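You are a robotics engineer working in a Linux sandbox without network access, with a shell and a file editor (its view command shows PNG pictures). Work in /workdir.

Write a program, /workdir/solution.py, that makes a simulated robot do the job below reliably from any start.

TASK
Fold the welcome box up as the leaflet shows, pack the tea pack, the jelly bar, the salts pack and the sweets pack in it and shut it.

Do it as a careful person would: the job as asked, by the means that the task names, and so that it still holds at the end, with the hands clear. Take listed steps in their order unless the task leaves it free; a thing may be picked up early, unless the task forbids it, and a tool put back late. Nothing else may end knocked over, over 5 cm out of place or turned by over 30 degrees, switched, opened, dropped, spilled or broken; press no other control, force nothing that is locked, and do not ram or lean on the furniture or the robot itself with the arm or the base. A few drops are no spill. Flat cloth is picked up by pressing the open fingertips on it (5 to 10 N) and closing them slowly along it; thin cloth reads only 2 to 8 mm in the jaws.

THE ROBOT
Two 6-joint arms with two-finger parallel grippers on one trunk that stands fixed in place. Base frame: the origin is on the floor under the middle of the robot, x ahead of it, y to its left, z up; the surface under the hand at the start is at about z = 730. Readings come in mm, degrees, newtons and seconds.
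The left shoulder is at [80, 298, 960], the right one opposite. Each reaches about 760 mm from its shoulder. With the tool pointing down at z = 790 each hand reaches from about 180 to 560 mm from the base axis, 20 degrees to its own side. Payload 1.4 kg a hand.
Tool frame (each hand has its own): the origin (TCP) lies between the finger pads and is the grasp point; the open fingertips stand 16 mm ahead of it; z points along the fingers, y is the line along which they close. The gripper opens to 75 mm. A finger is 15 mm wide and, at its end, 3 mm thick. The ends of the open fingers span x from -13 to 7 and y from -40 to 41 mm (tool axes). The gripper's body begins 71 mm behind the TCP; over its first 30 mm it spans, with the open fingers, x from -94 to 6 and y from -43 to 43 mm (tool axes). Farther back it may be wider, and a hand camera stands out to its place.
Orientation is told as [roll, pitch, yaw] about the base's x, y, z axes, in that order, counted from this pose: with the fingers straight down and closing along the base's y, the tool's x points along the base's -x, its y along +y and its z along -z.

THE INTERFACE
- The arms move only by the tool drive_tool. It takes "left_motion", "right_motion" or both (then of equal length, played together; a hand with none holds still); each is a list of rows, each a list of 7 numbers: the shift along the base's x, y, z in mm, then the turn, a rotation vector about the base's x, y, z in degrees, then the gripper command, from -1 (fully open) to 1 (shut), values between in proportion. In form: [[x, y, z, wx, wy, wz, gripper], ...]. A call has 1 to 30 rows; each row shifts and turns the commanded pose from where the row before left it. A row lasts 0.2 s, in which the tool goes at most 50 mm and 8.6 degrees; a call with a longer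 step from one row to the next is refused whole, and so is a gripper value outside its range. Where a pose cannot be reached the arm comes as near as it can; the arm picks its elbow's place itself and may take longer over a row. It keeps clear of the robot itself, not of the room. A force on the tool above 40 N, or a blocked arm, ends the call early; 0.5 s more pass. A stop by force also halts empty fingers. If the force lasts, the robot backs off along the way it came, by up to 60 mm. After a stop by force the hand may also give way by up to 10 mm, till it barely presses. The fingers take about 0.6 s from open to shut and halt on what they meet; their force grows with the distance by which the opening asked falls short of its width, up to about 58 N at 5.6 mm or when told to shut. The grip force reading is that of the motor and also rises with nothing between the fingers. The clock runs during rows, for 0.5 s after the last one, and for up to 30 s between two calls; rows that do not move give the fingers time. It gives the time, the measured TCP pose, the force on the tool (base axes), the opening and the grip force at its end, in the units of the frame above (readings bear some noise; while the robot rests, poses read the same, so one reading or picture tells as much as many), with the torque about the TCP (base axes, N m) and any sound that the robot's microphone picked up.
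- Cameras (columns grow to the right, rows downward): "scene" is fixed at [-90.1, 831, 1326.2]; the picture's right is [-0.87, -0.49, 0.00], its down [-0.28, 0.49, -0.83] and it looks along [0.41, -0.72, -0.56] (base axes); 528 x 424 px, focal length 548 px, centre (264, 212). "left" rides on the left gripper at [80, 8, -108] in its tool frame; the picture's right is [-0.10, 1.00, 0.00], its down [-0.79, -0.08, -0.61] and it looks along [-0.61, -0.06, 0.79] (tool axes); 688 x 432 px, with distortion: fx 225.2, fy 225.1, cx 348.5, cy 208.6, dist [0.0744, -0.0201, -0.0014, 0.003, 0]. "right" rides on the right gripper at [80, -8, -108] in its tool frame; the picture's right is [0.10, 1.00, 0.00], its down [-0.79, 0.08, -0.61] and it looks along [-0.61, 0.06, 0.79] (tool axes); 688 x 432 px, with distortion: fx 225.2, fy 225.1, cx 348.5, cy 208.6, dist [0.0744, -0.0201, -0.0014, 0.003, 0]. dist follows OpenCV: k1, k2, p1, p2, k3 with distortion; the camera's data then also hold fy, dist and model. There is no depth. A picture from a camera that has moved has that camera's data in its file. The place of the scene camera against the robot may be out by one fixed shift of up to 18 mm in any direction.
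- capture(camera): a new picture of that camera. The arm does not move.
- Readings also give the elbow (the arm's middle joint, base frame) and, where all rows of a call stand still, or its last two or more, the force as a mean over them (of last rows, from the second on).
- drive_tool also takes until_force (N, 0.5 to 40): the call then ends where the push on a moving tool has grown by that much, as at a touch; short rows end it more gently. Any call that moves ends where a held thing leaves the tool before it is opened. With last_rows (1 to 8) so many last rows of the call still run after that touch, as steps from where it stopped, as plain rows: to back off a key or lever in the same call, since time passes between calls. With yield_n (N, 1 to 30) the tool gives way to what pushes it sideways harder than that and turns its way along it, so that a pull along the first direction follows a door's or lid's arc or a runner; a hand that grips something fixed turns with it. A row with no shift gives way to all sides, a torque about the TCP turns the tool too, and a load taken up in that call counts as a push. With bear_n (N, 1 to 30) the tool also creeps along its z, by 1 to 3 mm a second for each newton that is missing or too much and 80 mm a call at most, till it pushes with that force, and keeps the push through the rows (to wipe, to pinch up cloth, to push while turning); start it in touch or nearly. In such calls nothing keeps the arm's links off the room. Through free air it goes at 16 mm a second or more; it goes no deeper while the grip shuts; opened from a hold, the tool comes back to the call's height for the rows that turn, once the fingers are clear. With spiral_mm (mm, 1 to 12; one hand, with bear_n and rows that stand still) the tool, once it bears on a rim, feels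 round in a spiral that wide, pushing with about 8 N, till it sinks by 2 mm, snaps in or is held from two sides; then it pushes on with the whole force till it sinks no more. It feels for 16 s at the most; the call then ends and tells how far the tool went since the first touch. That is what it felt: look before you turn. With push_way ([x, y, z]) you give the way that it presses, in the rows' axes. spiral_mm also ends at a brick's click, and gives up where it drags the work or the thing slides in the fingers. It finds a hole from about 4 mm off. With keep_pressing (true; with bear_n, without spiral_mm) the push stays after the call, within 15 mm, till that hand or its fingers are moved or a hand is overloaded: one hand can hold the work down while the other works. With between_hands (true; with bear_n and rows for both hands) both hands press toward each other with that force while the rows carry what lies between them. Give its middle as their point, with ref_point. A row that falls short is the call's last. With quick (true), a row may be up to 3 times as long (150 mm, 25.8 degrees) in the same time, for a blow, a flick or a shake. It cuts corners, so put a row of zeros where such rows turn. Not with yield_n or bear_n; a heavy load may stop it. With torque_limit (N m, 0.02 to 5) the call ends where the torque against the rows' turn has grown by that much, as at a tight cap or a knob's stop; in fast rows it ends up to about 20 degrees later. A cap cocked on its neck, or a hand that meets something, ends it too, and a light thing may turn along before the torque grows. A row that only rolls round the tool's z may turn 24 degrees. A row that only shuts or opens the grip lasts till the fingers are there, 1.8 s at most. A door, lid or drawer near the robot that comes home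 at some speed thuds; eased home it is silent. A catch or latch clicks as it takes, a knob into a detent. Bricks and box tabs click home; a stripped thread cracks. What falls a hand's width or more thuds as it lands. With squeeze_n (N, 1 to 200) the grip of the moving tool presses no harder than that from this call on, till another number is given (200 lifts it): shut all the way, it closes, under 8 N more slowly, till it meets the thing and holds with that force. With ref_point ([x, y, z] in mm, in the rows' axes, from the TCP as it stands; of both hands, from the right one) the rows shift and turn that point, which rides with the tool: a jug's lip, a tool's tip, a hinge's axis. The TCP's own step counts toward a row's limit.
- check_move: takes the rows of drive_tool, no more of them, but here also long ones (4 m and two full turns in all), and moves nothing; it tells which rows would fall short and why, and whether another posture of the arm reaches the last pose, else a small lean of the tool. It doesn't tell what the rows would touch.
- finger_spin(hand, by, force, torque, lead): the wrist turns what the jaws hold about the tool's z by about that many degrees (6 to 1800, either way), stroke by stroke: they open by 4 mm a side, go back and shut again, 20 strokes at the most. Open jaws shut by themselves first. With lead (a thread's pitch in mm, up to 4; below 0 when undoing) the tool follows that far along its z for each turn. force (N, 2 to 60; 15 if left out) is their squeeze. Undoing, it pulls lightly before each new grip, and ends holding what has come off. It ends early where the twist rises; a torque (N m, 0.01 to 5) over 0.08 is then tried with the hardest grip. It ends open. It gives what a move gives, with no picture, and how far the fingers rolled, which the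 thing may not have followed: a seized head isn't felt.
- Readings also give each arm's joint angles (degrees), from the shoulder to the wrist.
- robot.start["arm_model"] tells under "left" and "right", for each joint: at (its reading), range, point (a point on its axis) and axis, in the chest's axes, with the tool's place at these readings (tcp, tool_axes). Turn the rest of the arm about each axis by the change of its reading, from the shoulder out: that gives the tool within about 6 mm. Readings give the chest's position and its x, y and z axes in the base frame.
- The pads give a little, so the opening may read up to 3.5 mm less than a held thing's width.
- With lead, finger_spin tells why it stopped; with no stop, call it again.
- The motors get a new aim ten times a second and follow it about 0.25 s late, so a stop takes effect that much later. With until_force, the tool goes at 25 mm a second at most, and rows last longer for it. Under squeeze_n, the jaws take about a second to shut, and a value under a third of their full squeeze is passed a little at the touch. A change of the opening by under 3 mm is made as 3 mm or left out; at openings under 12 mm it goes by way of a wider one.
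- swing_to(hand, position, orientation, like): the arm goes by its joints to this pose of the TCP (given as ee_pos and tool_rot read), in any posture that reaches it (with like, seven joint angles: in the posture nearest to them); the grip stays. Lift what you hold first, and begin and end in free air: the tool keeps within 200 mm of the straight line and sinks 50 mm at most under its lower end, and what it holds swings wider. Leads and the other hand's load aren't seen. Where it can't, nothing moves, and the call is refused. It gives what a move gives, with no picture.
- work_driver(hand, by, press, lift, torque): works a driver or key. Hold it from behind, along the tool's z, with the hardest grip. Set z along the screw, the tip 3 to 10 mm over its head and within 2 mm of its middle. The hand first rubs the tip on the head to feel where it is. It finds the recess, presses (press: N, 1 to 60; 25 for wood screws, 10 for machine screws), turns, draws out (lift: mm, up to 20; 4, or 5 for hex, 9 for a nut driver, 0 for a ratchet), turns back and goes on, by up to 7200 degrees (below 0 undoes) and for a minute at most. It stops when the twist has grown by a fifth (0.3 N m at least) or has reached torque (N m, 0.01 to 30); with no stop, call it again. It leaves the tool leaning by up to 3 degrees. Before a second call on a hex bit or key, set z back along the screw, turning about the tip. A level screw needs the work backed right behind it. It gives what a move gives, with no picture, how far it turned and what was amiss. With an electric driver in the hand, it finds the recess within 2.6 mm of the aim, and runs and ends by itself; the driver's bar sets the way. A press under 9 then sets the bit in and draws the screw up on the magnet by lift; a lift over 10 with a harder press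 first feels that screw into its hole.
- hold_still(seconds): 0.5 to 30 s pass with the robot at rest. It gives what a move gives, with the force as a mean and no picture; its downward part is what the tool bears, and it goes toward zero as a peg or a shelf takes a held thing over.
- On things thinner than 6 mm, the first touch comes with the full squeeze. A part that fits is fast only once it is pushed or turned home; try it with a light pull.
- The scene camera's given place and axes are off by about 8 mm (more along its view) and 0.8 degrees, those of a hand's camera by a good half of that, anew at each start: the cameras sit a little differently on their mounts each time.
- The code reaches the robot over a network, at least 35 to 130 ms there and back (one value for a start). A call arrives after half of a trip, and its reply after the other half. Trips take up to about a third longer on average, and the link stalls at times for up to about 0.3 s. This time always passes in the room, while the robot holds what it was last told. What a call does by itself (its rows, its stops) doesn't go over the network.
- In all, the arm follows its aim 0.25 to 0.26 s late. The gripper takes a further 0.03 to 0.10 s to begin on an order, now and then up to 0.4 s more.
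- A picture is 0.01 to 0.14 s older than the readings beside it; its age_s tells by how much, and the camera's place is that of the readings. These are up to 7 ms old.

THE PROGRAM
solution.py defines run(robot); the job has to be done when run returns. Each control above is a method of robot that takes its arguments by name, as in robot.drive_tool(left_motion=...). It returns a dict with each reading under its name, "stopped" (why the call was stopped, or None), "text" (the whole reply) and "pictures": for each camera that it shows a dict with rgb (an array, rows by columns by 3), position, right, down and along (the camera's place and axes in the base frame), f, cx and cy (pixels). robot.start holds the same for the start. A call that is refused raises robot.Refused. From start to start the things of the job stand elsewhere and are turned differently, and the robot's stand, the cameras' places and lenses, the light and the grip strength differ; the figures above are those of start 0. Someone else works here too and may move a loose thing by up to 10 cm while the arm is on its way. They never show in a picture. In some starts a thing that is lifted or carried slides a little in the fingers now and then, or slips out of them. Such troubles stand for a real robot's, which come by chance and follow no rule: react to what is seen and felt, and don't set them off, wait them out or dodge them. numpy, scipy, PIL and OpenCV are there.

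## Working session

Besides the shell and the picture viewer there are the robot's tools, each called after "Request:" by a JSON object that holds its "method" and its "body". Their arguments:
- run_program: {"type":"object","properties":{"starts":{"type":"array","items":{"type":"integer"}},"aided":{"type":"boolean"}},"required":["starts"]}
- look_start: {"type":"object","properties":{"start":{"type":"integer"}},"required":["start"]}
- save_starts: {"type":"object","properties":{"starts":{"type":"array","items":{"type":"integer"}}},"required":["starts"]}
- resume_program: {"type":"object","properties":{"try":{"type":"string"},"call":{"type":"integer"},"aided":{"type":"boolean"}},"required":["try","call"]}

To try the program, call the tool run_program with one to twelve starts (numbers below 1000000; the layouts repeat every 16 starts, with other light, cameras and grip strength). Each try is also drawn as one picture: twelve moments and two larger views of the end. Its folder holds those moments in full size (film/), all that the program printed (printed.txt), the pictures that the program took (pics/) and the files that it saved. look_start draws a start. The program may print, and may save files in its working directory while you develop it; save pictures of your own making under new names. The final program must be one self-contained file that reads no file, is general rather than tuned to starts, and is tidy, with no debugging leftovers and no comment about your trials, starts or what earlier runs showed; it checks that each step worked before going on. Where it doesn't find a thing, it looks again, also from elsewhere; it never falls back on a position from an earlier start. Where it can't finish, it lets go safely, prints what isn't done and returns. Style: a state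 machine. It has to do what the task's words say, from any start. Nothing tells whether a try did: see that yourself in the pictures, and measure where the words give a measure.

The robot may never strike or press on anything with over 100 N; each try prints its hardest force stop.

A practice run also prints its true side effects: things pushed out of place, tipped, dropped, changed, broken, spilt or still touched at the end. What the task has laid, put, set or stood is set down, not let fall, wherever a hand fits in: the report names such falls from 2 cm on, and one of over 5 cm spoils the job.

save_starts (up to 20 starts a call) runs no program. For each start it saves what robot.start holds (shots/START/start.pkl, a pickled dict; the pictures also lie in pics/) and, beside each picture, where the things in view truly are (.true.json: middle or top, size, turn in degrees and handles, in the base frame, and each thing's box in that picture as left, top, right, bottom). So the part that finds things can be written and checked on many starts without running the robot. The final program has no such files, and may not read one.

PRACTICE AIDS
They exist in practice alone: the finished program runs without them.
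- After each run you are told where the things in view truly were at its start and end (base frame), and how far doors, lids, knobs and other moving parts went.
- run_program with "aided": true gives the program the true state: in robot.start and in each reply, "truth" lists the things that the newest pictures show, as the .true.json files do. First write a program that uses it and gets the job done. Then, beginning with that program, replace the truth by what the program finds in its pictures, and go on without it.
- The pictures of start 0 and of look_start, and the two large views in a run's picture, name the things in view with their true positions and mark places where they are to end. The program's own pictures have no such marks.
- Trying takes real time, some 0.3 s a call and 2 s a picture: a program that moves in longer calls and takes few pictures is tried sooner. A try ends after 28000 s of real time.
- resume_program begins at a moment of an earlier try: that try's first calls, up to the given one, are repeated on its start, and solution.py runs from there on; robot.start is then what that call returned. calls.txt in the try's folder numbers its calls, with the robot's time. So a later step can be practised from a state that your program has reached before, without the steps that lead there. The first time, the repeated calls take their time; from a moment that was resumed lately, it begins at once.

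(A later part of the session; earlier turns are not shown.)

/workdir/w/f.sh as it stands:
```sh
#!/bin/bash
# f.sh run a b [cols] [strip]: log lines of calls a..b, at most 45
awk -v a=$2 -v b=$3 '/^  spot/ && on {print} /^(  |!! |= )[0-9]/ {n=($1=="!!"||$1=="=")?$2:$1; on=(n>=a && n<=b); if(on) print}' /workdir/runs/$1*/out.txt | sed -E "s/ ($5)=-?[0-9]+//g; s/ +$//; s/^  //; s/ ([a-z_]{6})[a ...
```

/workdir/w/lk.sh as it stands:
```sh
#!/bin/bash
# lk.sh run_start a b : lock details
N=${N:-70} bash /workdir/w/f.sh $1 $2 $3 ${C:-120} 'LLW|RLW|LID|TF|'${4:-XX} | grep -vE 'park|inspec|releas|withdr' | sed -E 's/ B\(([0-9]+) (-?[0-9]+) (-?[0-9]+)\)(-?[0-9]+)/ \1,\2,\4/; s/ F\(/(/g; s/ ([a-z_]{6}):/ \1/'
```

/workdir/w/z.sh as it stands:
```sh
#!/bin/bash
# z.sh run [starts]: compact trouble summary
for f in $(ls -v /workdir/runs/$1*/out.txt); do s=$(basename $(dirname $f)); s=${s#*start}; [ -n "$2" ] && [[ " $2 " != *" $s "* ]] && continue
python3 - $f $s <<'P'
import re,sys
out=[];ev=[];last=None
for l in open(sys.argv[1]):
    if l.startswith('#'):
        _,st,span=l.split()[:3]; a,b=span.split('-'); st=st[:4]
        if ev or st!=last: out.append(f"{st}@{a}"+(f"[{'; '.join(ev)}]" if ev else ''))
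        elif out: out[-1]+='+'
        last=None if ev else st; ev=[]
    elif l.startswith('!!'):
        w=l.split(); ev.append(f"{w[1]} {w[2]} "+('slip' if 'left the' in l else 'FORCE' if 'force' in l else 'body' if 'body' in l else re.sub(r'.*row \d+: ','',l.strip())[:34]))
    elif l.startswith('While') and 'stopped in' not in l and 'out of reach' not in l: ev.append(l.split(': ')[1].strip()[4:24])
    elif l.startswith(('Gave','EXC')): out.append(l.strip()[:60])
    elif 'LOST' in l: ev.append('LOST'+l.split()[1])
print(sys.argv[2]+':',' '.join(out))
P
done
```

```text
truly, at the start (base frame, mm): welcome box middle [319.0, 37.0, 731.0], turned -73.0 degrees; tea pack middle [449.0, 267.0, 738.0], turned -142.0 degrees; welcome box inside top [323.0, 38.0, 732.0], turned -73.0 degrees; jelly bar middle [510.0, 150.0, 740.0], turned 49.0 degrees; salts pack middle [436.0, -255.0, 738.0], turned -5.0 degrees; sweets pack middle [268.0, -297.0, 738.0], turned -119.0 degrees; welcome box left outer wall middle [283.0, 153.0, 731.0], turned to 0.0 degrees (shut 90.0, open 0.0); welcome box left back ear middle [364.0, 172.0, 731.0], turned to 0.0 degrees (shut 90.0, open 0.0); welcome box back wall middle [400.0, 62.0, 731.0], turned to -0.0 degrees (shut 90.0, open 0.0); welcome box left wall top middle [274.0, 183.0, 731.0], turned to -0.0 degrees (shut 90.0, open 0.0); welcome box left front ear middle [206.0, 122.0, 731.0], turned to 0.0 degrees (shut 90.0, open 0.0); welcome box front wall middle [239.0, 12.0, 731.0], turned to 0.0 degrees (shut 90.0, open 0.0); welcome box right front ear middle [275.0, -98.0, 731.0], turned to -0.0 degrees (shut 90.0, open 0.0); welcome box left inner wall middle [265.0, 212.0, 731.0], turned to -0.0 degrees (shut 90.0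, open 0.0); welcome box right wall top middle [365.0, -109.0, 731.0], turned to -0.0 degrees (shut 90.0, open 0.0); welcome box right inner wall middle [374.0, -138.0, 731.0], turned to -0.0 degrees (shut 90.0, open 0.0)
truly, at the end (base frame, mm): welcome box middle [333.0, -3.0, 731.0], turned -79.0 degrees; tea pack middle [331.0, 37.0, 740.0], turned -170.0 degrees; welcome box inside top [337.0, -2.0, 732.0], turned -79.0 degrees; jelly bar middle [332.0, 39.0, 757.0], turned 11.0 degrees; salts pack middle [345.0, -40.0, 740.0], turned 11.0 degrees; sweets pack middle [341.0, -39.0, 757.0], turned -169.0 degrees; welcome box left lid wing middle [318.0, 79.0, 817.0], turned to 95.0 degrees (shut 90.0, open 0.0); welcome box right lid wing middle [351.0, -84.0, 817.0], turned to 95.2 degrees (shut 90.0, open 0.0); welcome box left wall top middle [315.0, 87.0, 788.0], turned to 87.3 degrees (shut 90.0, open 0.0); welcome box right wall top middle [351.0, -92.0, 788.0], turned to 85.2 degrees (shut 90.0, open 0.0); welcome box left outer wall middle [314.0, 89.0, 760.0], turned to 89.5 degrees (shut 90.0, open 0.0); welcome box right outer wall middle [351.0, -94.0, 760.0], turned to 89.5 degrees (shut 90.0, open 0.0); welcome box left inner wall middle [315.0, 84.0, 760.0], turned to 92.1 degrees (shut 90.0, open 0.0); welcome box right inner wall middle [350.0, -89.0, 760.0], turned to 94.1 degrees (shut 90.0, open 0.0); welcome box tuck flap middle [295.0, -10.0, 859.0], turned to 79.0 degrees (shut 90.0, open 0.0); welcome box lid middle [352.0, 1.0, 830.0], turned to 39.1 degrees (shut 90.0, open 0.0)
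truly, parts that move: welcome box left outer wall turns from 90 (shut) to 0 (open) degrees: 0 at the start, 0 to 90.5 on the way, 89.5 at the end; welcome box left back ear turns from 90 (shut) to 0 (open) degrees: 0 at the start, -6.1 to 143 on the way, 89.5 at the end; welcome box back wall turns from 90 (shut) to 0 (open) degrees: -0 at the start, -0 to 142.1 on the way, 91.3 at the end; welcome box left wall top turns from 90 (shut) to 0 (open) degrees: -0 at the start, -0.8 to 101.5 on the way, 87.3 at the end; welcome box left front ear turns from 90 (shut) to 0 (open) degrees: 0 at the start, -3.4 to 151 on the way, 89.5 at the end; welcome box front wall turns from 90 (shut) to 0 (open) degrees: 0 at the start, 0 to 140.8 on the way, 89.5 at the end; welcome box right front ear turns from 90 (shut) to 0 (open) degrees: -0 at the start, -3.2 to 143.4 on the way, 89.5 at the end; welcome box left inner wall turns from 90 (shut) to 0 (open) degrees: -0 at the start, -0 to 105.3 on the way, 92.1 at the end

start 47: the program ran to its end; ended at 925 s after 673 calls; force stops 0; side effects: none; picture: runs/095_start47/film.png
truly, at the start (base frame, mm): welcome box middle [327.0, 84.0, 731.0], turned -125.0 degrees; tea pack middle [600.0, 433.0, 738.0], turned 2.0 degrees; welcome box inside top [331.0, 81.0, 732.0], turned -125.0 degrees; jelly bar middle [504.0, 325.0, 738.0], turned -139.0 degrees; salts pack middle [520.0, -114.0, 740.0], turned 156.0 degrees; sweets pack middle [305.0, -142.0, 738.0], turned -80.0 degrees; welcome box right outer wall middle [258.0, -17.0, 731.0], turned to 0.0 degrees (shut 90.0, open 0.0); welcome box right wall top middle [240.0, -42.0, 731.0], turned to -0.0 degrees (shut 90.0, open 0.0); welcome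 box left inner wall middle [432.0, 234.0, 731.0], turned to -0.0 degrees (shut 90.0, open 0.0); welcome box right inner wall middle [223.0, -67.0, 731.0], turned to -0.0 degrees (shut 90.0, open 0.0); welcome box left wall top middle [414.0, 209.0, 731.0], turned to -0.0 degrees (shut 90.0, open 0.0); welcome box right back ear middle [330.0, -59.0, 731.0], turned to 0.0 degrees (shut 90.0, open 0.0); welcome box left front ear middle [325.0, 226.0, 731.0], turned to -0.0 degrees (shut 90.0, open 0.0); welcome box left outer wall middle [397.0, 184.0, 731.0], turned to -0.0 degrees (shut 90.0, open 0.0); welcome box right front ear middle [194.0, 36.0, 731.0], turned to 0.0 degrees (shut 90.0, open 0.0); welcome box back wall middle [397.0, 35.0, 731.0], turned to -0.0 degrees (shut 90.0, open 0.0)
truly, at the end (base frame, mm): welcome box middle [371.0, -13.0, 731.0], turned -97.0 degrees; tea pack middle [600.0, 433.0, 738.0], turned 2.0 degrees; welcome box inside top [375.0, -13.0, 732.0], turned -97.0 degrees; jelly bar middle [504.0, 325.0, 738.0], turned -139.0 degrees; salts pack middle [469.0, -332.0, 738.0], turned 178.0 degrees; sweets pack middle [367.0, -334.0, 738.0], turned 180.0 degrees; welcome box left inner wall middle [392.0, 153.0, 782.0], turned to 0.6 degrees (shut 90.0, open 0.0); welcome box right inner wall middle [350.0, -184.0, 774.0], turned to 0.6 degrees (shut 90.0, open 0.0); welcome box left wall top middle [389.0, 129.0, 765.0], turned to 0.5 degrees (shut 90.0, open 0.0); welcome box left lid wing middle [465.0, 83.0, 842.0], turned to 0.0 degrees (shut 90.0, open 0.0); welcome box right wall top middle [353.0, -157.0, 759.0], turned to 0.5 degrees (shut 90.0, open 0.0); welcome box right lid wing middle [442.0, -128.0, 841.0], turned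 to -8.2 degrees (shut 90.0, open 0.0); welcome box left outer wall middle [386.0, 103.0, 747.0], turned to 34.3 degrees (shut 90.0, open 0.0); welcome box left front ear middle [345.0, 87.0, 763.0], turned to 78.1 degrees (shut 90.0, open 0.0); welcome box right front ear middle [318.0, -109.0, 762.0], turned to 63.0 degrees (shut 90.0, open 0.0); welcome box right outer wall middle [357.0, -130.0, 744.0], turned to 27.9 degrees (shut 90.0, open 0.0)
truly, parts that move: welcome box right outer wall turns from 90 (shut) to 0 (open) degrees: 0 at the start, -0.3 to 79.6 on the way, 27.9 at the end; welcome box right wall top turns from 90 (shut) to 0 (open) degrees: -0 at the start, -0.1 to 7 on the way, 0.5 at the end; welcome box left inner wall turns from 90 (shut) to 0 (open) degrees: -0 at the start, -0 to 6.8 on the way, 0.6 at the end; welcome box right inner wall turns from 90 (shut) to 0 (open) degrees: -0 at the start, -0 to 6.5 on the way, 0.6 at the end; welcome box left wall top turns from 90 (shut) to 0 (open) degrees: -0 at the start, -0.2 to 7.3 on the way, 0.5 at the end; welcome box right back ear turns from 90 (shut) to 0 (open) degrees: 0 at the start, -3.2 to 135.5 on the way, 74.9 at the end; welcome box left front ear turns from 90 (shut) to 0 (open) degrees: -0 at the start, -3.4 to 142.4 on the way, 78.1 at the end; welcome box left outer wall turns from 90 (shut) to 0 (open) degrees: -0 at the start, -0.2 to 82.4 on the way, 34.3 at the end

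start 33: the program ran to its end; ended at 841 s after 589 calls; force stops 0; side effects: none; picture: runs/095_start33/film.png
truly, at the start (base frame, mm): welcome box middle [313.0, 71.0, 731.0], turned -112.0 degrees; tea pack middle [283.0, 348.0, 738.0], turned 120.0 degrees; welcome box inside top [317.0, 70.0, 732.0], turned -112.0 degrees; jelly bar middle [399.0, 442.0, 738.0], turned -157.0 degrees; salts pack middle [315.0, -234.0, 738.0], turned -178.0 degrees; sweets pack middle [516.0, -223.0, 738.0], turned 165.0 degrees; welcome box right outer wall middle [269.0, -42.0, 731.0], turned to -0.0 degrees (shut 90.0, open 0.0); welcome box right wall top middle [257.0, -71.0, 731.0], turned to 0.0 degrees (shut 90.0, open 0.0); welcome box left inner wall middle [380.0, 241.0, 731.0], turned to 0.0 degrees (shut 90.0, open 0.0); welcome box right inner wall middle [246.0, -99.0, 731.0], turned to 0.0 degrees (shut 90.0, open 0.0); welcome box right back ear middle [348.0, -67.0, 731.0], turned to 0.0 degrees (shut 90.0, open 0.0); welcome box right front ear middle [194.0, -6.0, 731.0], turned to -0.0 degrees (shut 90.0, open 0.0); welcome box left wall top middle [369.0, 213.0, 731.0], turned to 0.0 degrees (shut 90.0, open 0.0); welcome box left outer wall middle [358.0, 185.0, 731.0], turned to -0.0 degrees (shut 90.0, open 0.0); welcome box back wall middle [392.0, 40.0, 731.0], turned to -0.0 degrees (shut 90.0, open 0.0); welcome box left front ear middle [278.0, 209.0, 731.0], turned to -0.0 degrees (shut 90.0, open 0.0)
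truly, at the end (base frame, mm): welcome box middle [378.0, 13.0, 731.0], turned -99.0 degrees; tea pack middle [283.0, 348.0, 738.0], turned 120.0 degrees; welcome box inside top [382.0, 13.0, 732.0], turned -99.0 degrees; jelly bar middle [399.0, 442.0, 738.0], turned -157.0 degrees; salts pack middle [374.0, -321.0, 738.0], turned -177.0 degrees; sweets pack middle [498.0, -317.0, 738.0], turned -178.0 degrees; welcome box left inner wall middle [406.0, 177.0, 784.0], turned to 0.4 degrees (shut 90.0, open 0.0); welcome box right inner wall middle [357.0, -115.0, 777.0], turned to 70.5 degrees (shut 90.0, open 0.0); welcome box right wall top middle [354.0, -132.0, 754.0], turned to 38.1 degrees (shut 90.0, open 0.0); welcome box left wall top middle [402.0, 153.0, 766.0], turned to 0.2 degrees (shut 90.0, open 0.0); welcome box right lid wing middle [454.0, -106.0, 838.0], turned to -16.6 degrees (shut 90.0, open 0.0); welcome box left lid wing middle [484.0, 104.0, 840.0], turned to -0.5 degrees (shut 90.0, open 0.0); welcome box right front ear middle [326.0, -75.0, 762.0], turned to 78.4 degrees (shut 90.0, open 0.0); welcome box right outer wall middle [359.0, -105.0, 742.0], turned to 21.5 degrees (shut 90.0, open 0.0); welcome box left front ear middle [358.0, 113.0, 762.0], turned to 80.3 degrees (shut 90.0, open 0.0); welcome box left outer wall middle [398.0, 128.0, 748.0], turned to 36.2 degrees (shut 90.0, open 0.0)
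truly, parts that move: welcome box right outer wall turns from 90 (shut) to 0 (open) degrees: -0 at the start, -2.1 to 92.6 on the way, 21.5 at the end; welcome box right wall top turns from 90 (shut) to 0 (open) degrees: 0 at the start, -0.4 to 68.7 on the way, 38.1 at the end; welcome box left inner wall turns from 90 (shut) to 0 (open) degrees: 0 at the start, 0 to 6.6 on the way, 0.4 at the end; welcome box right inner wall turns from 90 (shut) to 0 (open) degrees: 0 at the start, -0.2 to 126.9 on the way, 70.5 at the end; welcome box right back ear turns from 90 (shut) to 0 (open) degrees: 0 at the start, -3.2 to 139.9 on the way, 77.3 at the end; welcome box right front ear turns from 90 (shut) to 0 (open) degrees: -0 at the start, -1.9 to 139 on the way, 78.4 at the end; welcome box left wall top turns from 90 (shut) to 0 (open) degrees: 0 at the start, -0.2 to 7.1 on the way, 0.2 at the end; welcome box left outer wall turns from 90 (shut) to 0 (open) degrees: -0 at the start, -0.1 to 87.9 on the way, 36.2 at the end

start 35: the program ran to its end; ended at 919 s after 621 calls; force stops 1, the hardest at 40 N; side effects: none; picture: runs/095_start35/film.png
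truly, at the start (base frame, mm): welcome box middle [357.0, 155.0, 731.0], turned -121.0 degrees; tea pack middle [338.0, 512.0, 738.0], turned 96.0 degrees; welcome box inside top [360.0, 153.0, 732.0], turned -121.0 degrees; jelly bar middle [487.0, 358.0, 740.0], turned -106.0 degrees; salts pack middle [529.0, -125.0, 738.0], turned -167.0 degrees; sweets pack middle [302.0, -233.0, 738.0], turned 163.0 degrees; welcome box left front ear middle [345.0, 297.0, 731.0], turned to -0.0 degrees (shut 90.0, open 0.0); welcome box front wall middle [284.0, 198.0, 731.0], turned to 0.0 degrees (shut 90.0, open 0.0); welcome box left outer wall middle [419.0, 260.0, 731.0], turned to -0.0 degrees (shut 90.0, open 0.0); welcome box left wall top middle [435.0, 286.0, 731.0], turned to -0.0 degrees (shut 90.0, open 0.0); welcome box left inner wall middle [451.0, 312.0, 731.0], turned to -0.0 degrees (shut 90.0, open 0.0); welcome box right front ear middle [226.0, 98.0, 731.0], turned to -0.0 degrees (shut 90.0, open 0.0); welcome box left back ear middle [487.0, 212.0, 731.0], turned to 0.0 degrees (shut 90.0, open 0.0); welcome box back wall middle [429.0, 112.0, 731.0], turned to -0.0 degrees (shut 90.0, open 0.0); welcome box right outer wall middle [294.0, 50.0, 731.0], turned to -0.0 degrees (shut 90.0, open 0.0); welcome box right wall top middle [278.0, 24.0, 731.0], turned to 0.0 degrees (shut 90.0, open 0.0)
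truly, at the end (base frame, mm): welcome box right outer wall middle [380.0, -95.0, 760.0], turned to 89.5 degrees (shut 90.0, open 0.0); welcome box right wall top middle [380.0, -93.0, 788.0], turned to 86.8 degrees (shut 90.0, open 0.0); welcome box left outer wall middle [404.0, 90.0, 760.0], turned to 89.6 degrees (shut 90.0, open 0.0); welcome box right inner wall middle [381.0, -90.0, 760.0], turned to 92.5 degrees (shut 90.0, open 0.0); welcome box left wall top middle [404.0, 88.0, 788.0], turned to 87.1 degrees (shut 90.0, open 0.0); welcome box left inner wall middle [403.0, 86.0, 760.0], turned to 92.6 degrees (shut 90.0, open 0.0); welcome box left lid wing middle [402.0, 81.0, 765.0], turned to 93.5 degrees (shut 90.0, open 0.0); welcome box tuck flap middle [338.0, 5.0, 758.0], turned to 88.7 degrees (shut 90.0, open 0.0); welcome box front wall middle [336.0, 5.0, 759.0], turned to 89.1 degrees (shut 90.0, open 0.0); welcome box lid middle [392.0, -2.0, 786.0], turned to 90.9 degrees (shut 90.0, open 0.0); welcome box leaflet middle [765.0, 71.0, 863.0], turned -81.0 degrees
truly, parts that move: welcome box left front ear turns from 90 (shut) to 0 (open) degrees: -0 at the start, -4.5 to 145.2 on the way, 89.5 at the end; welcome box front wall turns from 90 (shut) to 0 (open) degrees: 0 at the start, 0 to 141.5 on the way, 89.1 at the end; welcome box left outer wall turns from 90 (shut) to 0 (open) degrees: -0 at the start, -0 to 90.5 on the way, 89.6 at the end; welcome box left wall top turns from 90 (shut) to 0 (open) degrees: -0 at the start, -0.4 to 101.3 on the way, 87.1 at the end; welcome box left inner wall turns from 90 (shut) to 0 (open) degrees: -0 at the start, -0 to 106.4 on the way, 92.6 at the end; welcome box right front ear turns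 from 90 (shut) to 0 (open) degrees: -0 at the start, -2.5 to 148.5 on the way, 89.5 at the end; welcome box left back ear turns from 90 (shut) to 0 (open) degrees: 0 at the start, -4.4 to 142.7 on the way, 89.5 at the end; welcome box back wall turns from 90 (shut) to 0 (open) degrees: -0 at the start, -0 to 142.6 on the way, 90.9 at the end

start 39: the program ran to its end; ended at 802 s after 563 calls; force stops 1, the hardest at 40 N; side effects: none; picture: runs/095_start39/film.png
truly, at the start (base frame, mm): welcome box middle [502.0, 32.0, 731.0], turned 141.0 degrees; tea pack middle [462.0, 402.0, 738.0], turned 25.0 degrees; welcome box inside top [500.0, 29.0, 732.0], turned 141.0 degrees; jelly bar middle [400.0, 323.0, 738.0], turned -5.0 degrees; salts pack middle [472.0, -335.0, 738.0], turned 140.0 degrees; sweets pack middle [268.0, -239.0, 738.0], turned 69.0 degrees; welcome box right inner wall middle [359.0, 146.0, 731.0], turned to 0.0 degrees (shut 90.0, open 0.0); welcome box right wall top middle [383.0, 127.0, 731.0], turned to 0.0 degrees (shut 90.0, open 0.0); welcome box right outer wall middle [407.0, 108.0, 731.0], turned to -0.0 degrees (shut 90.0, open 0.0); welcome box right front ear middle [464.0, 169.0, 731.0], turned to -0.0 degrees (shut 90.0, open 0.0); welcome box right back ear middle [360.0, 39.0, 731.0], turned to 0.0 degrees (shut 90.0, open 0.0); welcome box front wall middle [555.0, 98.0, 731.0], turned to 0.0 degrees (shut 90.0, open 0.0); welcome box right lid wing middle [314.0, -34.0, 731.0], turned to 0.0 degrees (shut 90.0, open 0.0); welcome box tuck flap middle [348.0, -162.0, 731.0], turned to -0.0 degrees (shut 90.0, open 0.0); welcome box back wall middle [450.0, -34.0, 731.0], turned to -0.0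 degrees (shut 90.0, open 0.0); welcome box lid middle [398.0, -99.0, 731.0], turned to -0.0 degrees (shut 90.0, open 0.0)
truly, at the end (base frame, mm): welcome box right outer wall middle [346.0, -94.0, 760.0], turned to 89.5 degrees (shut 90.0, open 0.0); welcome box right wall top middle [347.0, -92.0, 788.0], turned to 86.5 degrees (shut 90.0, open 0.0); welcome box left outer wall middle [391.0, 88.0, 760.0], turned to 89.5 degrees (shut 90.0, open 0.0); welcome box left wall top middle [390.0, 85.0, 788.0], turned to 90.5 degrees (shut 90.0, open 0.0); welcome box right inner wall middle [347.0, -89.0, 760.0], turned to 92.8 degrees (shut 90.0, open 0.0); welcome box left inner wall middle [389.0, 83.0, 760.0], turned to 89.3 degrees (shut 90.0, open 0.0); welcome box tuck flap middle [316.0, 10.0, 758.0], turned to 88.5 degrees (shut 90.0, open 0.0); welcome box front wall middle [314.0, 10.0, 759.0], turned to 89.2 degrees (shut 90.0, open 0.0); welcome box lid middle [368.0, -3.0, 786.0], turned to 91.0 degrees (shut 90.0, open 0.0); welcome box leaflet middle [799.0, 59.0, 863.0], turned -91.0 degrees
truly, parts that move: welcome box right inner wall turns from 90 (shut) to 0 (open) degrees: 0 at the start, 0 to 106.6 on the way, 92.8 at the end; welcome box right wall top turns from 90 (shut) to 0 (open) degrees: 0 at the start, -0.7 to 88.6 on the way, 86.5 at the end; welcome box right outer wall turns from 90 (shut) to 0 (open) degrees: -0 at the start, -1.6 to 90.5 on the way, 89.5 at the end; welcome box right front ear turns from 90 (shut) to 0 (open) degrees: -0 at the start, -2.5 to 146.4 on the way, 89.5 at the end; welcome box right back ear turns from 90 (shut) to 0 (open) degrees: 0 at the start, -4.4 to 145.1 on the way, 89.5 at the end;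 welcome box front wall turns from 90 (shut) to 0 (open) degrees: 0 at the start, 0 to 141.4 on the way, 89.2 at the end; welcome box right lid wing turns from 90 (shut) to 0 (open) degrees: 0 at the start, -25.6 to 168.6 on the way, 95.9 at the end; welcome box tuck flap turns from 90 (shut) to 0 (open) degrees: -0 at the start, -0 to 126.7 on the way, 88.5 at the end

start 41: the program ran to its end; ended at 855 s after 591 calls; force stops 0; side effects: none; picture: runs/095_start41/film.png
truly, at the start (base frame, mm): welcome box middle [414.0, -52.0, 731.0], turned -158.0 degrees; tea pack middle [493.0, 212.0, 738.0], turned -30.0 degrees; welcome box inside top [416.0, -56.0, 732.0], turned -158.0 degrees; jelly bar middle [542.0, 336.0, 738.0], turned -168.0 degrees; salts pack middle [564.0, -346.0, 738.0], turned -145.0 degrees; sweets pack middle [313.0, -341.0, 738.0], turned -123.0 degrees; welcome box front wall middle [382.0, 26.0, 731.0], turned to 0.0 degrees (shut 90.0, open 0.0); welcome box left front ear middle [490.0, 68.0, 731.0], turned to -0.0 degrees (shut 90.0, open 0.0); welcome box right front ear middle [276.0, -20.0, 731.0], turned to -0.0 degrees (shut 90.0, open 0.0); welcome box right back ear middle [339.0, -173.0, 731.0], turned to 0.0 degrees (shut 90.0, open 0.0); welcome box right wall top middle [273.0, -110.0, 731.0], turned to -0.0 degrees (shut 90.0, open 0.0); welcome box right inner wall middle [245.0, -122.0, 731.0], turned to -0.0 degrees (shut 90.0, open 0.0); welcome box right outer wall middle [302.0, -99.0, 731.0], turned to -0.0 degrees (shut 90.0, open 0.0); welcome box left outer wall middle [527.0, -6.0, 731.0], turned to -0.0 degrees (shut 90.0, open 0.0); welcome box left wall top middle [556.0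, 6.0, 731.0], turned to 0.0 degrees (shut 90.0, open 0.0); welcome box right lid wing middle [381.0, -250.0, 731.0], turned to 0.0 degrees (shut 90.0, open 0.0)
truly, at the end (base frame, mm): welcome box left outer wall middle [330.0, 100.0, 760.0], turned to 89.5 degrees (shut 90.0, open 0.0); welcome box left wall top middle [330.0, 98.0, 788.0], turned to 87.5 degrees (shut 90.0, open 0.0); welcome box left inner wall middle [330.0, 95.0, 760.0], turned to 91.9 degrees (shut 90.0, open 0.0); welcome box right outer wall middle [346.0, -86.0, 760.0], turned to 89.5 degrees (shut 90.0, open 0.0); welcome box right wall top middle [346.0, -84.0, 788.0], turned to 88.1 degrees (shut 90.0, open 0.0); welcome box left lid wing middle [330.0, 90.0, 765.0], turned to 94.0 degrees (shut 90.0, open 0.0); welcome box right inner wall middle [346.0, -81.0, 760.0], turned to 91.1 degrees (shut 90.0, open 0.0); welcome box tuck flap middle [284.0, 2.0, 758.0], turned to 88.1 degrees (shut 90.0, open 0.0); welcome box front wall middle [282.0, 2.0, 759.0], turned to 89.3 degrees (shut 90.0, open 0.0); welcome box lid middle [338.0, 7.0, 786.0], turned to 91.4 degrees (shut 90.0, open 0.0)
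truly, parts that move: welcome box front wall turns from 90 (shut) to 0 (open) degrees: 0 at the start, 0 to 141.1 on the way, 89.3 at the end; welcome box left front ear turns from 90 (shut) to 0 (open) degrees: -0 at the start, -3.9 to 151.5 on the way, 89.5 at the end; welcome box right front ear turns from 90 (shut) to 0 (open) degrees: -0 at the start, -2.2 to 140.2 on the way, 89.5 at the end; welcome box right back ear turns from 90 (shut) to 0 (open) degrees: 0 at the start, -4 to 143 on the way, 89.5 at the end; welcome box right wall top turns from 90 (shut) to 0 (open) degrees: -0 at the start, -0.3 to 90.8 on the way, 88.1 at the end; welcome box right inner wall turns from 90 (shut) to 0 (open) degrees: -0 at the start, -0.1 to 119.8 on the way, 91.1 at the end; welcome box right outer wall turns from 90 (shut) to 0 (open) degrees: -0 at the start, -0.3 to 90.5 on the way, 89.5 at the end; welcome box left outer wall turns from 90 (shut) to 0 (open) degrees: -0 at the start, -0.1 to 90.5 on the way, 89.5 at the end

start 42: the program ran to its end; ended at 839 s after 552 calls; force stops 1, the hardest at 40 N; side effects: none; picture: runs/095_start42/film.png
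truly, at the start (base frame, mm): welcome box middle [368.0, 86.0, 731.0], turned -69.0 degrees; tea pack middle [548.0, 254.0, 740.0], turned 82.0 degrees; welcome box inside top [372.0, 87.0, 732.0], turned -69.0 degrees; jelly bar middle [429.0, 415.0, 738.0], turned -15.0 degrees; salts pack middle [515.0, -172.0, 738.0], turned -79.0 degrees; sweets pack middle [362.0, -226.0, 738.0], turned 6.0 degrees; welcome box left back ear middle [404.0, 223.0, 731.0], turned to 0.0 degrees (shut 90.0, open 0.0); welcome box left outer wall middle [324.0, 200.0, 731.0], turned to 0.0 degrees (shut 90.0, open 0.0); welcome box left wall top middle [313.0, 228.0, 731.0], turned to -0.0 degrees (shut 90.0, open 0.0); welcome box left inner wall middle [303.0, 257.0, 731.0], turned to -0.0 degrees (shut 90.0, open 0.0); welcome box left lid wing middle [488.0, 246.0, 731.0], turned to 0.0 degrees (shut 90.0, open 0.0); welcome box back wall middle [447.0, 116.0, 731.0], turned to -0.0 degrees (shut 90.0, open 0.0); welcome box left front ear middle [249.0, 164.0, 731.0], turned to -0.0 degrees (shut 90.0, open 0.0); welcome box right front ear middle [332.0, -52.0, 731.0], turned to -0.0 degrees (shut 90.0, open 0.0); welcome box lid middle [525.0, 146.0, 731.0], turned to -0.0 degrees (shut 90.0, open 0.0); welcome box front wall middle [290.0, 56.0, 731.0], turned to 0.0 degrees (shut 90.0, open 0.0)
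truly, at the end (base frame, mm): welcome box right outer wall middle [376.0, -80.0, 760.0], turned to 89.5 degrees (shut 90.0, open 0.0); welcome box right wall top middle [376.0, -78.0, 788.0], turned to 85.4 degrees (shut 90.0, open 0.0); welcome box left outer wall middle [396.0, 106.0, 760.0], turned to 89.5 degrees (shut 90.0, open 0.0); welcome box left wall top middle [395.0, 103.0, 788.0], turned to 89.3 degrees (shut 90.0, open 0.0); welcome box right inner wall middle [377.0, -75.0, 760.0], turned to 93.8 degrees (shut 90.0, open 0.0); welcome box left inner wall middle [395.0, 101.0, 760.0], turned to 90.4 degrees (shut 90.0, open 0.0); welcome box left lid wing middle [394.0, 96.0, 765.0], turned to 93.3 degrees (shut 90.0, open 0.0); welcome box front wall middle [330.0, 18.0, 759.0], turned to 89.3 degrees (shut 90.0, open 0.0); welcome box lid middle [386.0, 13.0, 786.0], turned to 91.0 degrees (shut 90.0, open 0.0); welcome box leaflet middle [802.0, 115.0, 863.0], turned -73.0 degrees
truly, parts that move: welcome box left back ear turns from 90 (shut) to 0 (open) degrees: 0 at the start, -5.6 to 143 on the way, 89.5 at the end; welcome box left outer wall turns from 90 (shut) to 0 (open) degrees: 0 at the start, -0.1 to 90.5 on the way, 89.5 at the end; welcome box left wall top turns from 90 (shut) to 0 (open) degrees: -0 at the start, -0.1 to 101.2 on the way, 89.3 at the end; welcome box left inner wall turns from 90 (shut) to 0 (open) degrees: -0 at the start, -0 to 109 on the way, 90.4 at the end; welcome box left lid wing turns from 90 (shut) to 0 (open) degrees: 0 at the start, -1.7 to 165.9 on the way, 93.3 at the end; welcome box back wall turns from 90 (shut) to 0 (open) degrees: -0 at the start, -0 to 142.3 on the way, 91.2 at the end; welcome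 box left front ear turns from 90 (shut) to 0 (open) degrees: -0 at the start, -4.1 to 152.6 on the way, 89.5 at the end; welcome box right front ear turns from 90 (shut) to 0 (open) degrees: -0 at the start, -3.1 to 139.6 on the way, 89.5 at the end

start 34: the program ran to its end; ended at 1000 s after 665 calls; force stops 0; side effects: none; picture: runs/095_start34/film.png
truly, at the start (base frame, mm): welcome box middle [398.0, 131.0, 731.0], turned -99.0 degrees; tea pack middle [239.0, 445.0, 738.0], turned 133.0 degrees; welcome box inside top [402.0, 131.0, 732.0], turned -99.0 degrees; jelly bar middle [400.0, 489.0, 738.0], turned 78.0 degrees; salts pack middle [558.0, -172.0, 738.0], turned 18.0 degrees; sweets pack middle [467.0, -122.0, 738.0], turned -171.0 degrees; welcome box right front ear middle [299.0, 30.0, 731.0], turned to -0.0 degrees (shut 90.0, open 0.0); welcome box right inner wall middle [370.0, -50.0, 731.0], turned to 0.0 degrees (shut 90.0, open 0.0); welcome box right wall top middle [375.0, -20.0, 731.0], turned to 0.0 degrees (shut 90.0, open 0.0); welcome box right outer wall middle [380.0, 11.0, 731.0], turned to -0.0 degrees (shut 90.0, open 0.0); welcome box left front ear middle [334.0, 258.0, 731.0], turned to -0.0 degrees (shut 90.0, open 0.0); welcome box front wall middle [315.0, 144.0, 731.0], turned to 0.0 degrees (shut 90.0, open 0.0); welcome box left outer wall middle [417.0, 252.0, 731.0], turned to -0.0 degrees (shut 90.0, open 0.0); welcome box left wall top middle [421.0, 282.0, 731.0], turned to 0.0 degrees (shut 90.0, open 0.0); welcome box left inner wall middle [426.0, 312.0, 731.0], turned to 0.0 degrees (shut 90.0, open 0.0); welcome box right back ear middle [462.0, 5.0, 731.0], turned to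 0.0 degrees (shut 90.0, open 0.0)
truly, at the end (base frame, mm): welcome box right outer wall middle [358.0, -90.0, 760.0], turned to 89.5 degrees (shut 90.0, open 0.0); welcome box right wall top middle [358.0, -88.0, 788.0], turned to 89.0 degrees (shut 90.0, open 0.0); welcome box left outer wall middle [345.0, 96.0, 760.0], turned to 89.5 degrees (shut 90.0, open 0.0); welcome box left wall top middle [345.0, 94.0, 788.0], turned to 87.4 degrees (shut 90.0, open 0.0); welcome box right inner wall middle [358.0, -85.0, 760.0], turned to 90.3 degrees (shut 90.0, open 0.0); welcome box left inner wall middle [345.0, 91.0, 760.0], turned to 91.9 degrees (shut 90.0, open 0.0); welcome box tuck flap middle [297.0, -1.0, 758.0], turned to 88.4 degrees (shut 90.0, open 0.0); welcome box front wall middle [295.0, -1.0, 759.0], turned to 89.3 degrees (shut 90.0, open 0.0); welcome box lid middle [352.0, 3.0, 786.0], turned to 91.1 degrees (shut 90.0, open 0.0)
truly, parts that move: welcome box right front ear turns from 90 (shut) to 0 (open) degrees: -0 at the start, -4.3 to 143.1 on the way, 89.5 at the end; welcome box right inner wall turns from 90 (shut) to 0 (open) degrees: 0 at the start, -0.6 to 107.3 on the way, 90.3 at the end; welcome box right wall top turns from 90 (shut) to 0 (open) degrees: 0 at the start, -0.8 to 101.2 on the way, 89 at the end; welcome box right outer wall turns from 90 (shut) to 0 (open) degrees: -0 at the start, -3 to 90.5 on the way, 89.5 at the end; welcome box left front ear turns from 90 (shut) to 0 (open) degrees: -0 at the start, -1.4 to 147.4 on the way, 89.5 at the end; welcome box front wall turns from 90 (shut) to 0 (open) degrees: 0 at the start, 0 to 141.2 on the way, 89.3 at the end; welcome box left outer wall turns from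 90 (shut) to 0 (open) degrees: -0 at the start, -0 to 90.5 on the way, 89.5 at the end; welcome box left wall top turns from 90 (shut) to 0 (open) degrees: 0 at the start, -0.3 to 101.6 on the way, 87.4 at the end

start 77: the program ran to its end; ended at 808 s after 540 calls; force stops 0; side effects: none; picture: runs/095_start77/film.png
truly, at the start (base frame, mm): welcome box middle [361.0, -5.0, 731.0], turned -91.0 degrees; tea pack middle [442.0, 287.0, 738.0], turned -10.0 degrees; welcome box inside top [365.0, -6.0, 732.0], turned -91.0 degrees; jelly bar middle [342.0, 247.0, 738.0], turned -78.0 degrees; salts pack middle [350.0, -344.0, 738.0], turned 119.0 degrees; sweets pack middle [513.0, -325.0, 738.0], turned 50.0 degrees; welcome box left front ear middle [280.0, 111.0, 731.0], turned to -0.0 degrees (shut 90.0, open 0.0); welcome box left outer wall middle [363.0, 116.0, 731.0], turned to -0.0 degrees (shut 90.0, open 0.0); welcome box left wall top middle [363.0, 147.0, 731.0], turned to 0.0 degrees (shut 90.0, open 0.0); welcome box left inner wall middle [364.0, 178.0, 731.0], turned to 0.0 degrees (shut 90.0, open 0.0); welcome box right front ear middle [276.0, -120.0, 731.0], turned to -0.0 degrees (shut 90.0, open 0.0); welcome box front wall middle [277.0, -4.0, 731.0], turned to 0.0 degrees (shut 90.0, open 0.0); welcome box right outer wall middle [359.0, -127.0, 731.0], turned to -0.0 degrees (shut 90.0, open 0.0); welcome box left back ear middle [446.0, 109.0, 731.0], turned to 0.0 degrees (shut 90.0, open 0.0); welcome box right wall top middle [358.0, -158.0, 731.0], turned to 0.0 degrees (shut 90.0, open 0.0); welcome box right inner wall middle [358.0, -189.0, 731.0], turned to 0.0 degrees (shut 90.0, open 0.0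)
truly, at the end (base frame, mm): welcome box middle [382.0, 2.0, 731.0], turned -101.0 degrees; tea pack middle [386.0, 350.0, 738.0], turned -1.0 degrees; welcome box inside top [386.0, 2.0, 732.0], turned -101.0 degrees; jelly bar middle [492.0, 406.0, 738.0], turned 0.0 degrees; salts pack middle [350.0, -344.0, 738.0], turned 119.0 degrees; sweets pack middle [513.0, -325.0, 738.0], turned 50.0 degrees; welcome box left inner wall middle [414.0, 166.0, 783.0], turned to 0.4 degrees (shut 90.0, open 0.0); welcome box left wall top middle [410.0, 142.0, 765.0], turned to 0.2 degrees (shut 90.0, open 0.0); welcome box right wall top middle [355.0, -137.0, 764.0], turned to 38.8 degrees (shut 90.0, open 0.0); welcome box left lid wing middle [486.0, 90.0, 841.0], turned to -0.5 degrees (shut 90.0, open 0.0); welcome box right lid wing middle [450.0, -119.0, 840.0], turned to -14.0 degrees (shut 90.0, open 0.0); welcome box left front ear middle [362.0, 105.0, 763.0], turned to 76.7 degrees (shut 90.0, open 0.0); welcome box left outer wall middle [405.0, 117.0, 747.0], turned to 34.9 degrees (shut 90.0, open 0.0); welcome box right inner wall middle [359.0, -115.0, 751.0], turned to 142.2 degrees (shut 90.0, open 0.0); welcome box right front ear middle [323.0, -87.0, 763.0], turned to 69.8 degrees (shut 90.0, open 0.0); welcome box right outer wall middle [359.0, -113.0, 746.0], turned to 32.5 degrees (shut 90.0, open 0.0)
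truly, parts that move: welcome box left front ear turns from 90 (shut) to 0 (open) degrees: -0 at the start, -4.1 to 149.1 on the way, 76.7 at the end; welcome box left outer wall turns from 90 (shut) to 0 (open) degrees: -0 at the start, -0 to 83.7 on the way, 34.9 at the end; welcome box left wall top turns from 90 (shut) to 0 (open) degrees: 0 at the start, -0.2 to 5.7 on the way, 0.2 at the end; welcome box left inner wall turns from 90 (shut) to 0 (open) degrees: 0 at the start, 0 to 5.2 on the way, 0.4 at the end; welcome box right front ear turns from 90 (shut) to 0 (open) degrees: -0 at the start, -2.3 to 146 on the way, 69.8 at the end; welcome box front wall turns from 90 (shut) to 0 (open) degrees: 0 at the start, 0 to 141.3 on the way, 74.8 at the end; welcome box right outer wall turns from 90 (shut) to 0 (open) degrees: -0 at the start, -3.1 to 91 on the way, 32.5 at the end; welcome box left back ear turns from 90 (shut) to 0 (open) degrees: 0 at the start, -4.5 to 142 on the way, 78.6 at the end
```

```bash
cd /workdir; bash w/z.sh 095; python3 w/rl.py 095 | cut -c5-130
```

```text
32: SURV@0 CLEA@6++ ALIG@39++ BACK@81 FRON@113[144 lift_by_ear:69 slip] FRON@161 EARS@177+ SIDE@223+ LOCK@269 LOCK@334[365 roll_side:174 slip] PACK@389+++++++ WING@467++ LID@505+
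33: SURV@0 CLEA@6+ ALIG@28++ BACK@72 FRON@104+ EARS@164+ SIDE@210+ LOCK@256+ LOCK@362[410 roll_side:174 slip] LOCK@445++ Gave up: locking the side walls didn't work. Not done: locki
34: SURV@0 CLEA@6+ ALIG@28++ BACK@72 FRON@104+ EARS@164+ SIDE@226 SIDE@249[finger doesn't catch] SIDE@285 LOCK@308+ PACK@422++++++++ WING@496++ LID@534+++ LID@615[623 shove:109 body] LID@631+
35: SURV@0 CLEA@6 CLEA@17[pack isn't in the fi] SURV@27 CLEA@33[41 set_aside:102 slip; pack isn't in the fi] SURV@46 CLEA@52+ ALIG@74++ BACK@118 FRON@158[190 lift_by_ear:70 slip] FRON@206 EARS@222+ SIDE@268+ LOCK@314+ PACK@424[432 stow:118 slip; pack isn't in the fi] PACK@444+++ PACK@485[493 stow:118 slip; pack isn't in the fi] PACK@505[519 pick:64 FORCE] PACK@528+++ WING@562++ LID@600+
36: SURV@0 CLEA@6+ ALIG@28+ BACK@56[63 hold_down:35 !! 63 hold_down:35 stopped in row ] BACK@72[97 hold_down:35 !! 97 hold_down:35 stopped in row ] BACK@106[130 hold_down:35 !! 130 hold_down:35 stopped in row] BACK@139 FRON@189[254 pry_up:34 body] FRON@262[327 pry_up:34 body; 333 withdraw:133 body] FRON@339+ EARS@433+ SIDE@479+ LOCK@525+++++ Gave up: locking the side walls didn't work. Not done: locki
39: SURV@0 CLEA@6 ALIG@17++ ALIG@70[84 slide:93 FORCE] SURV@88 ALIG@94++ BACK@138 FRON@170[202 lift_by_ear:69 slip] FRON@219 EARS@235+ SIDE@281+ LOCK@327+ PACK@436+++++++ WING@504++ LID@542+
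41: SURV@0 CLEA@6+ ALIG@28++++ BACK@104 FRON@136+ EARS@196+ SIDE@259+ LOCK@305+ PACK@418+++++++ WING@486++ LID@524 LID@542[559 lead_tuck_in:120 the arm would meet the other arm; ] LID@567+
42: SURV@0 CLEA@6++ ALIG@39+ BACK@65 FRON@97[132 lift_by_ear:71 FORCE] FRON@141+ EARS@202+ SIDE@248+ LOCK@294++ PACK@425+++++++ WING@493++ LID@531+
43: SURV@0 CLEA@6[12 pick:62 body] SURV@16 CLEA@22++ ALIG@51+ BACK@77 FRON@117+ EARS@177+ SIDE@239+ LOCK@285+ PACK@395+++++++ WING@464++ LID@502+
46: SURV@0 CLEA@6+++ ALIG@50++ BACK@94 FRON@126[157 lift_by_ear:69 slip] FRON@174 EARS@190+ SIDE@252+ LOCK@298+ PACK@409+++++++ WING@487+++ LID@537 LID@556[573 lead_tuck_in:120 the arm would meet the other arm; ] LID@581[588 lead_tuck_in:120 the arm would meet the other arm; ] LID@596[603 lead_tuck_in:120 the arm would meet the other arm; ] LID@611[618 lead_tuck_in:120 the arm would meet the other arm; ] LID@626[631 shove:106 body] Gave up: shutting the lid didn't work. Not done: shutting th
47: SURV@0[LOST2; LOST5; LOST8] CLEA@12+ ALIG@34++ BACK@79[finger doesn't catch] BACK@114[169 bend_over:97 joint 4 at its end (1 is at the sh; 175 withdraw:133 joint 4 at its end (1 is at the sh] FRON@181[212 lift_by_ear:69 slip] FRON@229 EARS@245+ SIDE@291+ LOCK@344+++++ Gave up: locking the side walls didn't work. Not done: locki
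77: SURV@0 CLEA@6+ ALIG@28 BACK@38 FRON@70+ EARS@130+ SIDE@192+ LOCK@238+++++ Gave up: locking the side walls didn't work. Not done: locki
32 290 R stand_b l(21 55 17)(-6 0 17) d -1 2 -2 T 21 30 40 53 67 69 80 > 69 111 FW 86 clk
32 341 L clamp_s r(2 91 20)(-2 0 12) d 0 0 0 T 22 32 43 52 63 68 72 > 74 106 FW 89 clk
33 278 R stand_b l(26 55 18)(-6 1 19) d 1 0 0 T - - - - - - - > - - FW 82 ---
33 325 R stand_b l(28 56 18)(-4 0 17) d 8 18 -1 T 4 4 4 4 4 4 4 > 4 15 FW 79 ---
33 389 R stand_b l(28 56 17)(-5 0 19) d 0 0 0 T 13 17 23 33 39 52 56 > 54 125 FW 75 ---
33 455 R stand_b l(28 57 19)(-3 -1 14) d 0 1 0 T 30 34 68 48 54 57 52 > 48 107 FW 80 ---
33 502 R stand_b l(27 52 19)(-5 -1 16) d 1 0 0 T 32 32 33 20 31 32 28 > 11 95 FW 87 ---
33 548 R stand_b l(28 55 20)(-2 0 17) d 0 1 0 T 24 36 69 54 60 64 59 > 55 100 FW 81 ---
34 329 R stand_b l(20 53 18)(-4 -2 16) d 0 0 0 T 21 36 50 67 75 78 95 > 74 107 FW 87 clk
34 378 L clamp_s r(-2 93 23)(0 0 12) d 0 0 0 T 20 29 44 51 63 70 70 > 74 107 FW 88 clk
35 335 R stand_b l(21 51 16)(-3 -1 15) d 0 1 0 T 30 47 70 76 77 85 87 > 75 105 FW 86 clk
35 382 L clamp_s r(0 91 22)(-2 0 10) d 0 0 0 T 29 37 47 63 80 79 94 > 74 106 FW 88 clk
36 546 R stand_b l(19 56 15)(1 -2 17) d 4 7 1 T - 7 7 7 7 7 7 > 7 24 FW 82 ---
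36 592 R stand_b l(24 58 17)(-5 0 18) d 0 0 0 T 12 16 21 25 24 23 22 > 51 128 FW 82 ---
36 650 R stand_b l(23 56 18)(-3 0 16) d 0 0 0 T 31 33 34 22 38 40 38 > 38 110 FW 82 ---
36 713 R stand_b l(25 56 19)(-2 -1 15) d 0 0 0 T 30 32 34 37 > 37 78 FW 82 ---
36 754 R stand_b l(25 55 18)(-2 -1 13) d 0 0 0 T 30 32 34 33 > 33 84 FW 82 ---
36 798 R stand_b l(25 55 19)(-4 -1 16) d 1 0 0 T 30 32 34 32 > 32 86 FW - ---
39 347 R stand_b l(20 53 17)(-5 0 17) d 0 0 0 T 25 37 53 70 78 82 82 > 74 107 FW 86 clk
39 396 L clamp_s r(-2 92 18)(-4 -1 17) d 0 0 0 T 32 45 58 71 74 94 95 > 73 107 FW 86 clk
41 327 R stand_b l(22 57 19)(-9 1 20) d 0 0 -1 T 17 26 42 53 66 72 84 > 59 120 FW 86 clk
41 377 L clamp_s r(-1 95 21)(-1 0 13) d 0 0 0 T 28 36 49 68 80 79 95 > 77 103 FW 87 clk
42 313 R stand_b l(21 57 16)(-6 0 17) d 1 0 0 T 28 43 61 65 68 80 81 > 74 106 FW 83 ---
42 383 L clamp_s r(-1 89 20)(-3 1 16) d 0 -1 0 T 23 30 45 60 78 83 95 > 71 109 FW 87 clk
43 306 R stand_b l(24 54 21)(-5 0 18) d 0 1 -1 T 15 27 40 50 62 66 81 > 67 113 FW 87 clk
43 354 L clamp_s r(1 95 22)(-2 0 14) d 0 0 0 T 20 35 45 57 71 71 95 > 76 104 FW 89 clk
46 319 R stand_b l(26 55 17)(-5 -1 18) d 0 1 0 T 22 31 42 53 65 74 82 > 66 114 FW 86 clk
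46 370 L clamp_s r(1 91 23)(-3 0 9) d 0 -1 0 T 35 51 77 85 93 94 94 > 75 105 FW 87 clk
47 365 R stand_b l(22 52 16)(-4 0 16) d 0 0 0 T - - - - - - - > - - FW 82 ---
47 412 R stand_b l(28 54 18)(-2 -1 15) d 0 0 0 T - - - - - - - > - - FW 82 ---
47 457 R stand_b l(29 55 18)(-1 -1 14) d 0 0 0 T - - - - - - - > - - FW 79 ---
47 518 R stand_b l(28 54 18)(-2 -1 14) d 0 1 0 T - - - - - - - > - - FW 79 ---
47 565 R stand_b l(29 53 18)(-3 -1 16) d 1 0 0 T - - - - - - - > - - FW 79 ---
47 614 R stand_b l(28 53 17)(-1 -1 14) d 1 0 0 T - - - - - - - > - - FW 78 ---
77 258 R stand_b l(21 51 16)(-5 -1 17) d 0 2 -1 T 24 37 57 70 74 77 78 > 60 120 FW 82 ---
77 315 R stand_b l(22 55 15)(-3 -1 13) d 0 0 0 T 40 40 40 > 40 72 FW 80 ---
77 339 R stand_b l(24 54 16)(-5 0 17) d 0 0 0 T 39 39 31 26 41 40 39 > - 108 FW 90 ---
77 384 R stand_b l(25 54 16)(-4 -1 16) d 1 0 0 T 22 22 19 > 19 89 FW 74 ---
77 438 R stand_b l(21 52 15)(-6 -1 17) d 0 0 0 T 22 26 25 31 > 31 85 FW 81 ---
77 495 R stand_b l(25 53 15)(-3 0 15) d -3 8 -5 T 22 34 39 28 45 47 56 > 24 156 FW 74 ---
```

```bash
cd /workdir; C=135 N=26 bash w/lk.sh 095_start47 344 385 'LBE|LFE|LOW' | cut -c1-120;  C=135 N=22 bash w/lk.sh 095_start33 270 300 'LBE|LFE|LOW' | cut -c1-120; grep -h "^!!" runs/095_start36/out.txt | cut -c1-220 | head -3; grep -A3 "^63\b" runs/095_start36/calls.txt | cut -c1-250
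```

```text
345 stand_41 r(-12 59 112)(-1 0 0) w73.5 364,-13,-4 BW=58 FW=67 RBE=75 RFE=77 ROW=37
346 stand_42 look r d (1 0 1) err (6 13 2)
347 stand_44 r(-11 58 76)(0 -1 1) w73.5 364,-13,-4 BW=58 FW=67 RBE=75 RFE=77 ROW=37
348 stand_45 r(-13 55 71)(0 -1 0) w73.5 364,-13,-4 BW=58 FW=67 RBE=75 RFE=77 ROW=37
349 stand_46 r(-11 57 22)(0 0 0) w73.5 364,-13,-4 BW=58 FW=67 RBE=75 RFE=77 ROW=37
350 stand_49 r(-10 57 -4)(-2 0 4) w73.1 364,-13,-4 BW=58 FW=68 RBE=75 RFE=77 ROW=37
351 stand_50 r(-8 58 -4)(-1 2 8) w73.1 364,-13,-4 BW=58 FW=68 RBE=75 RFE=77 ROW=37
352 stand_53 look r d (1 2 2) err (7 9 2)
353 stand_57 r(-12 55 -3)(-5 1 12) w47.9 364,-13,-4 BW=59 FW=92 RBE=75 RFE=88 ROW=27
354 stand_57 r(-13 55 -3)(-3 2 10) w43.0 368,-14,-3 BW=60 FW=91 RBE=75 RFE=87 ROW=28
355 stand_73 l(16 95 93)(-2 1 0) w35.3 368,-14,-3 FW=91 RBE=75 RFE=87 ROW=28
356 stand_74 look l d (0 1 1) err (0 11 2) LFE~79/88 LOW~38/34 RFE~78/87 ROW~39/28
357 stand_76 l(43 94 34)(0 0 1) w35.3 368,-14,-3 FW=91 RBE=75 RFE=88 ROW=28
358 stand_77 l(43 91 33)(1 0 0) w1.0 369,-13,-3 FW=91 RBE=75 RFE=86 ROW=28
359 stand_80 l(25 90 21)(-3 0 5) w1.0 369,-13,-3 FW=91 RBE=80 RFE=86 ROW=25
360 stand_81 l(22 52 16)(-4 0 16) w1.0 369,-13,-3 FW=90 RBE=80 RFE=85 ROW=21
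364 true_u91 look r d (-1 0 2) err (1 11 2) LOW~38/34
365 roll_s158 r(1 194 43)(0 -1 0) 370,-12,-3 BW=89 ROW=21
366 roll_s159 r(0 169 38)(2 -1 -1) 370,-12,-3 RFE=77 ROW=21
367 roll_s160 r(0 92 80)(0 0 0) w30.1 370,-12,-3 RBE=81 RFE=77 ROW=21
368 measur150 look r d (3 -1 2) err (0 12 2) LOW~38/34 RFE~90/77 RBE~90/81 ROW~89/21
369 roll_s165 r(-5 77 80)(1 0 -1) w30.1 370,-12,-3 RBE=81 RFE=77 ROW=21

270 stand_76 l(44 93 33)(0 0 1) w36.1 372,5,-5 FW=92 RFE=88 ROW=28
271 stand_77 l(43 90 31)(0 -1 0) w1.1 372,5,-5 FW=92 RFE=88 ROW=28
272 stand_80 l(27 90 21)(-1 0 4) w1.1 372,5,-5 FW=92 RBE=79 RFE=88 ROW=25
273 stand_81 l(26 55 18)(-6 1 19) w1.2 372,5,-5 FW=92 RBE=79 RFE=88 ROW=22
277 true_u91 look r d (0 0 2) err (1 -11 -2)
278 roll_s158 r(-2 197 40)(0 -1 0) 373,6,-5 BW=89 FW=82 ROW=21
279 roll_s159 r(-2 171 37)(1 0 0) 373,6,-5 BW=89 RFE=77 ROW=21
280 roll_s160 r(-4 93 78)(1 -2 -1) w30.3 373,6,-5 RBE=80 RFE=77 ROW=21
281 measur150 look r d (2 -1 1) err (1 -10 -2) RFE~90/77 RBE~90/81 ROW~87/21 RWT~4/-0
282 roll_s165 r(-8 80 80)(-1 0 1) w30.3 373,6,-5 RBE=81 RFE=77 ROW=21
283 measur150 look r d (0 -1 -1) err (1 -9 -2) RFE~90/77 RBE~90/81 ROW~90/21 RWT~12/-0 RIW~11/1
284 roll_s165 r(-11 78 74)(-1 0 0) w30.3 374,6,-5 RBE=81 RFE=77 ROW=21
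285 measur150 look r d (1 -1 0) err (0 -8 -2) RFE~90/77 RBE~90/81 ROW~91/21 RWT~17/-0 RIW~11/1
286 roll_s165 r(-14 78 70)(0 0 0) w30.3 374,6,-5 RBE=81 RFE=77 ROW=21
287 measur150 look r d (0 0 0) err (1 -8 -1) RFE~90/77 RBE~90/81 ROW~91/21 RWT~28/-0 RIW~11/1
288 roll_s165 r(-16 80 64)(0 0 0) w30.3 374,6,-5 RBE=81 RFE=77 ROW=21
289 measur150 look r d (0 0 0) err (0 -7 -2) RFE~90/77 RBE~90/81 ROW~91/21 RWT~37/-0 RIW~11/1
290 roll_s165 r(-18 83 56)(0 0 0) w30.3 374,6,-5 RBE=81 RFE=77 ROW=21
291 measur150 look r d (0 0 0) err (0 -7 -2) RFE~90/77 RBE~90/81 ROW~90/21 RWT~48/-0 RIW~11/1

!! 63 hold_down:35 stopped in row 4 (left hand): the arm was blocked (hand on something o (0 -1 -1) (0 0 0) 
!! 97 hold_down:35 stopped in row 4 (left hand): the arm was blocked (hand on something o (0 -1 -1) (1 -1 0) 
!! 130 hold_down:35 stopped in row 4 (right hand): the arm was blocked (hand on something  (0 0 0) (0 0 -1) 
63 74.3 s swing_to
64 75.3 s drive_tool
65 77.5 s drive_tool
66 78.6 s drive_tool
```

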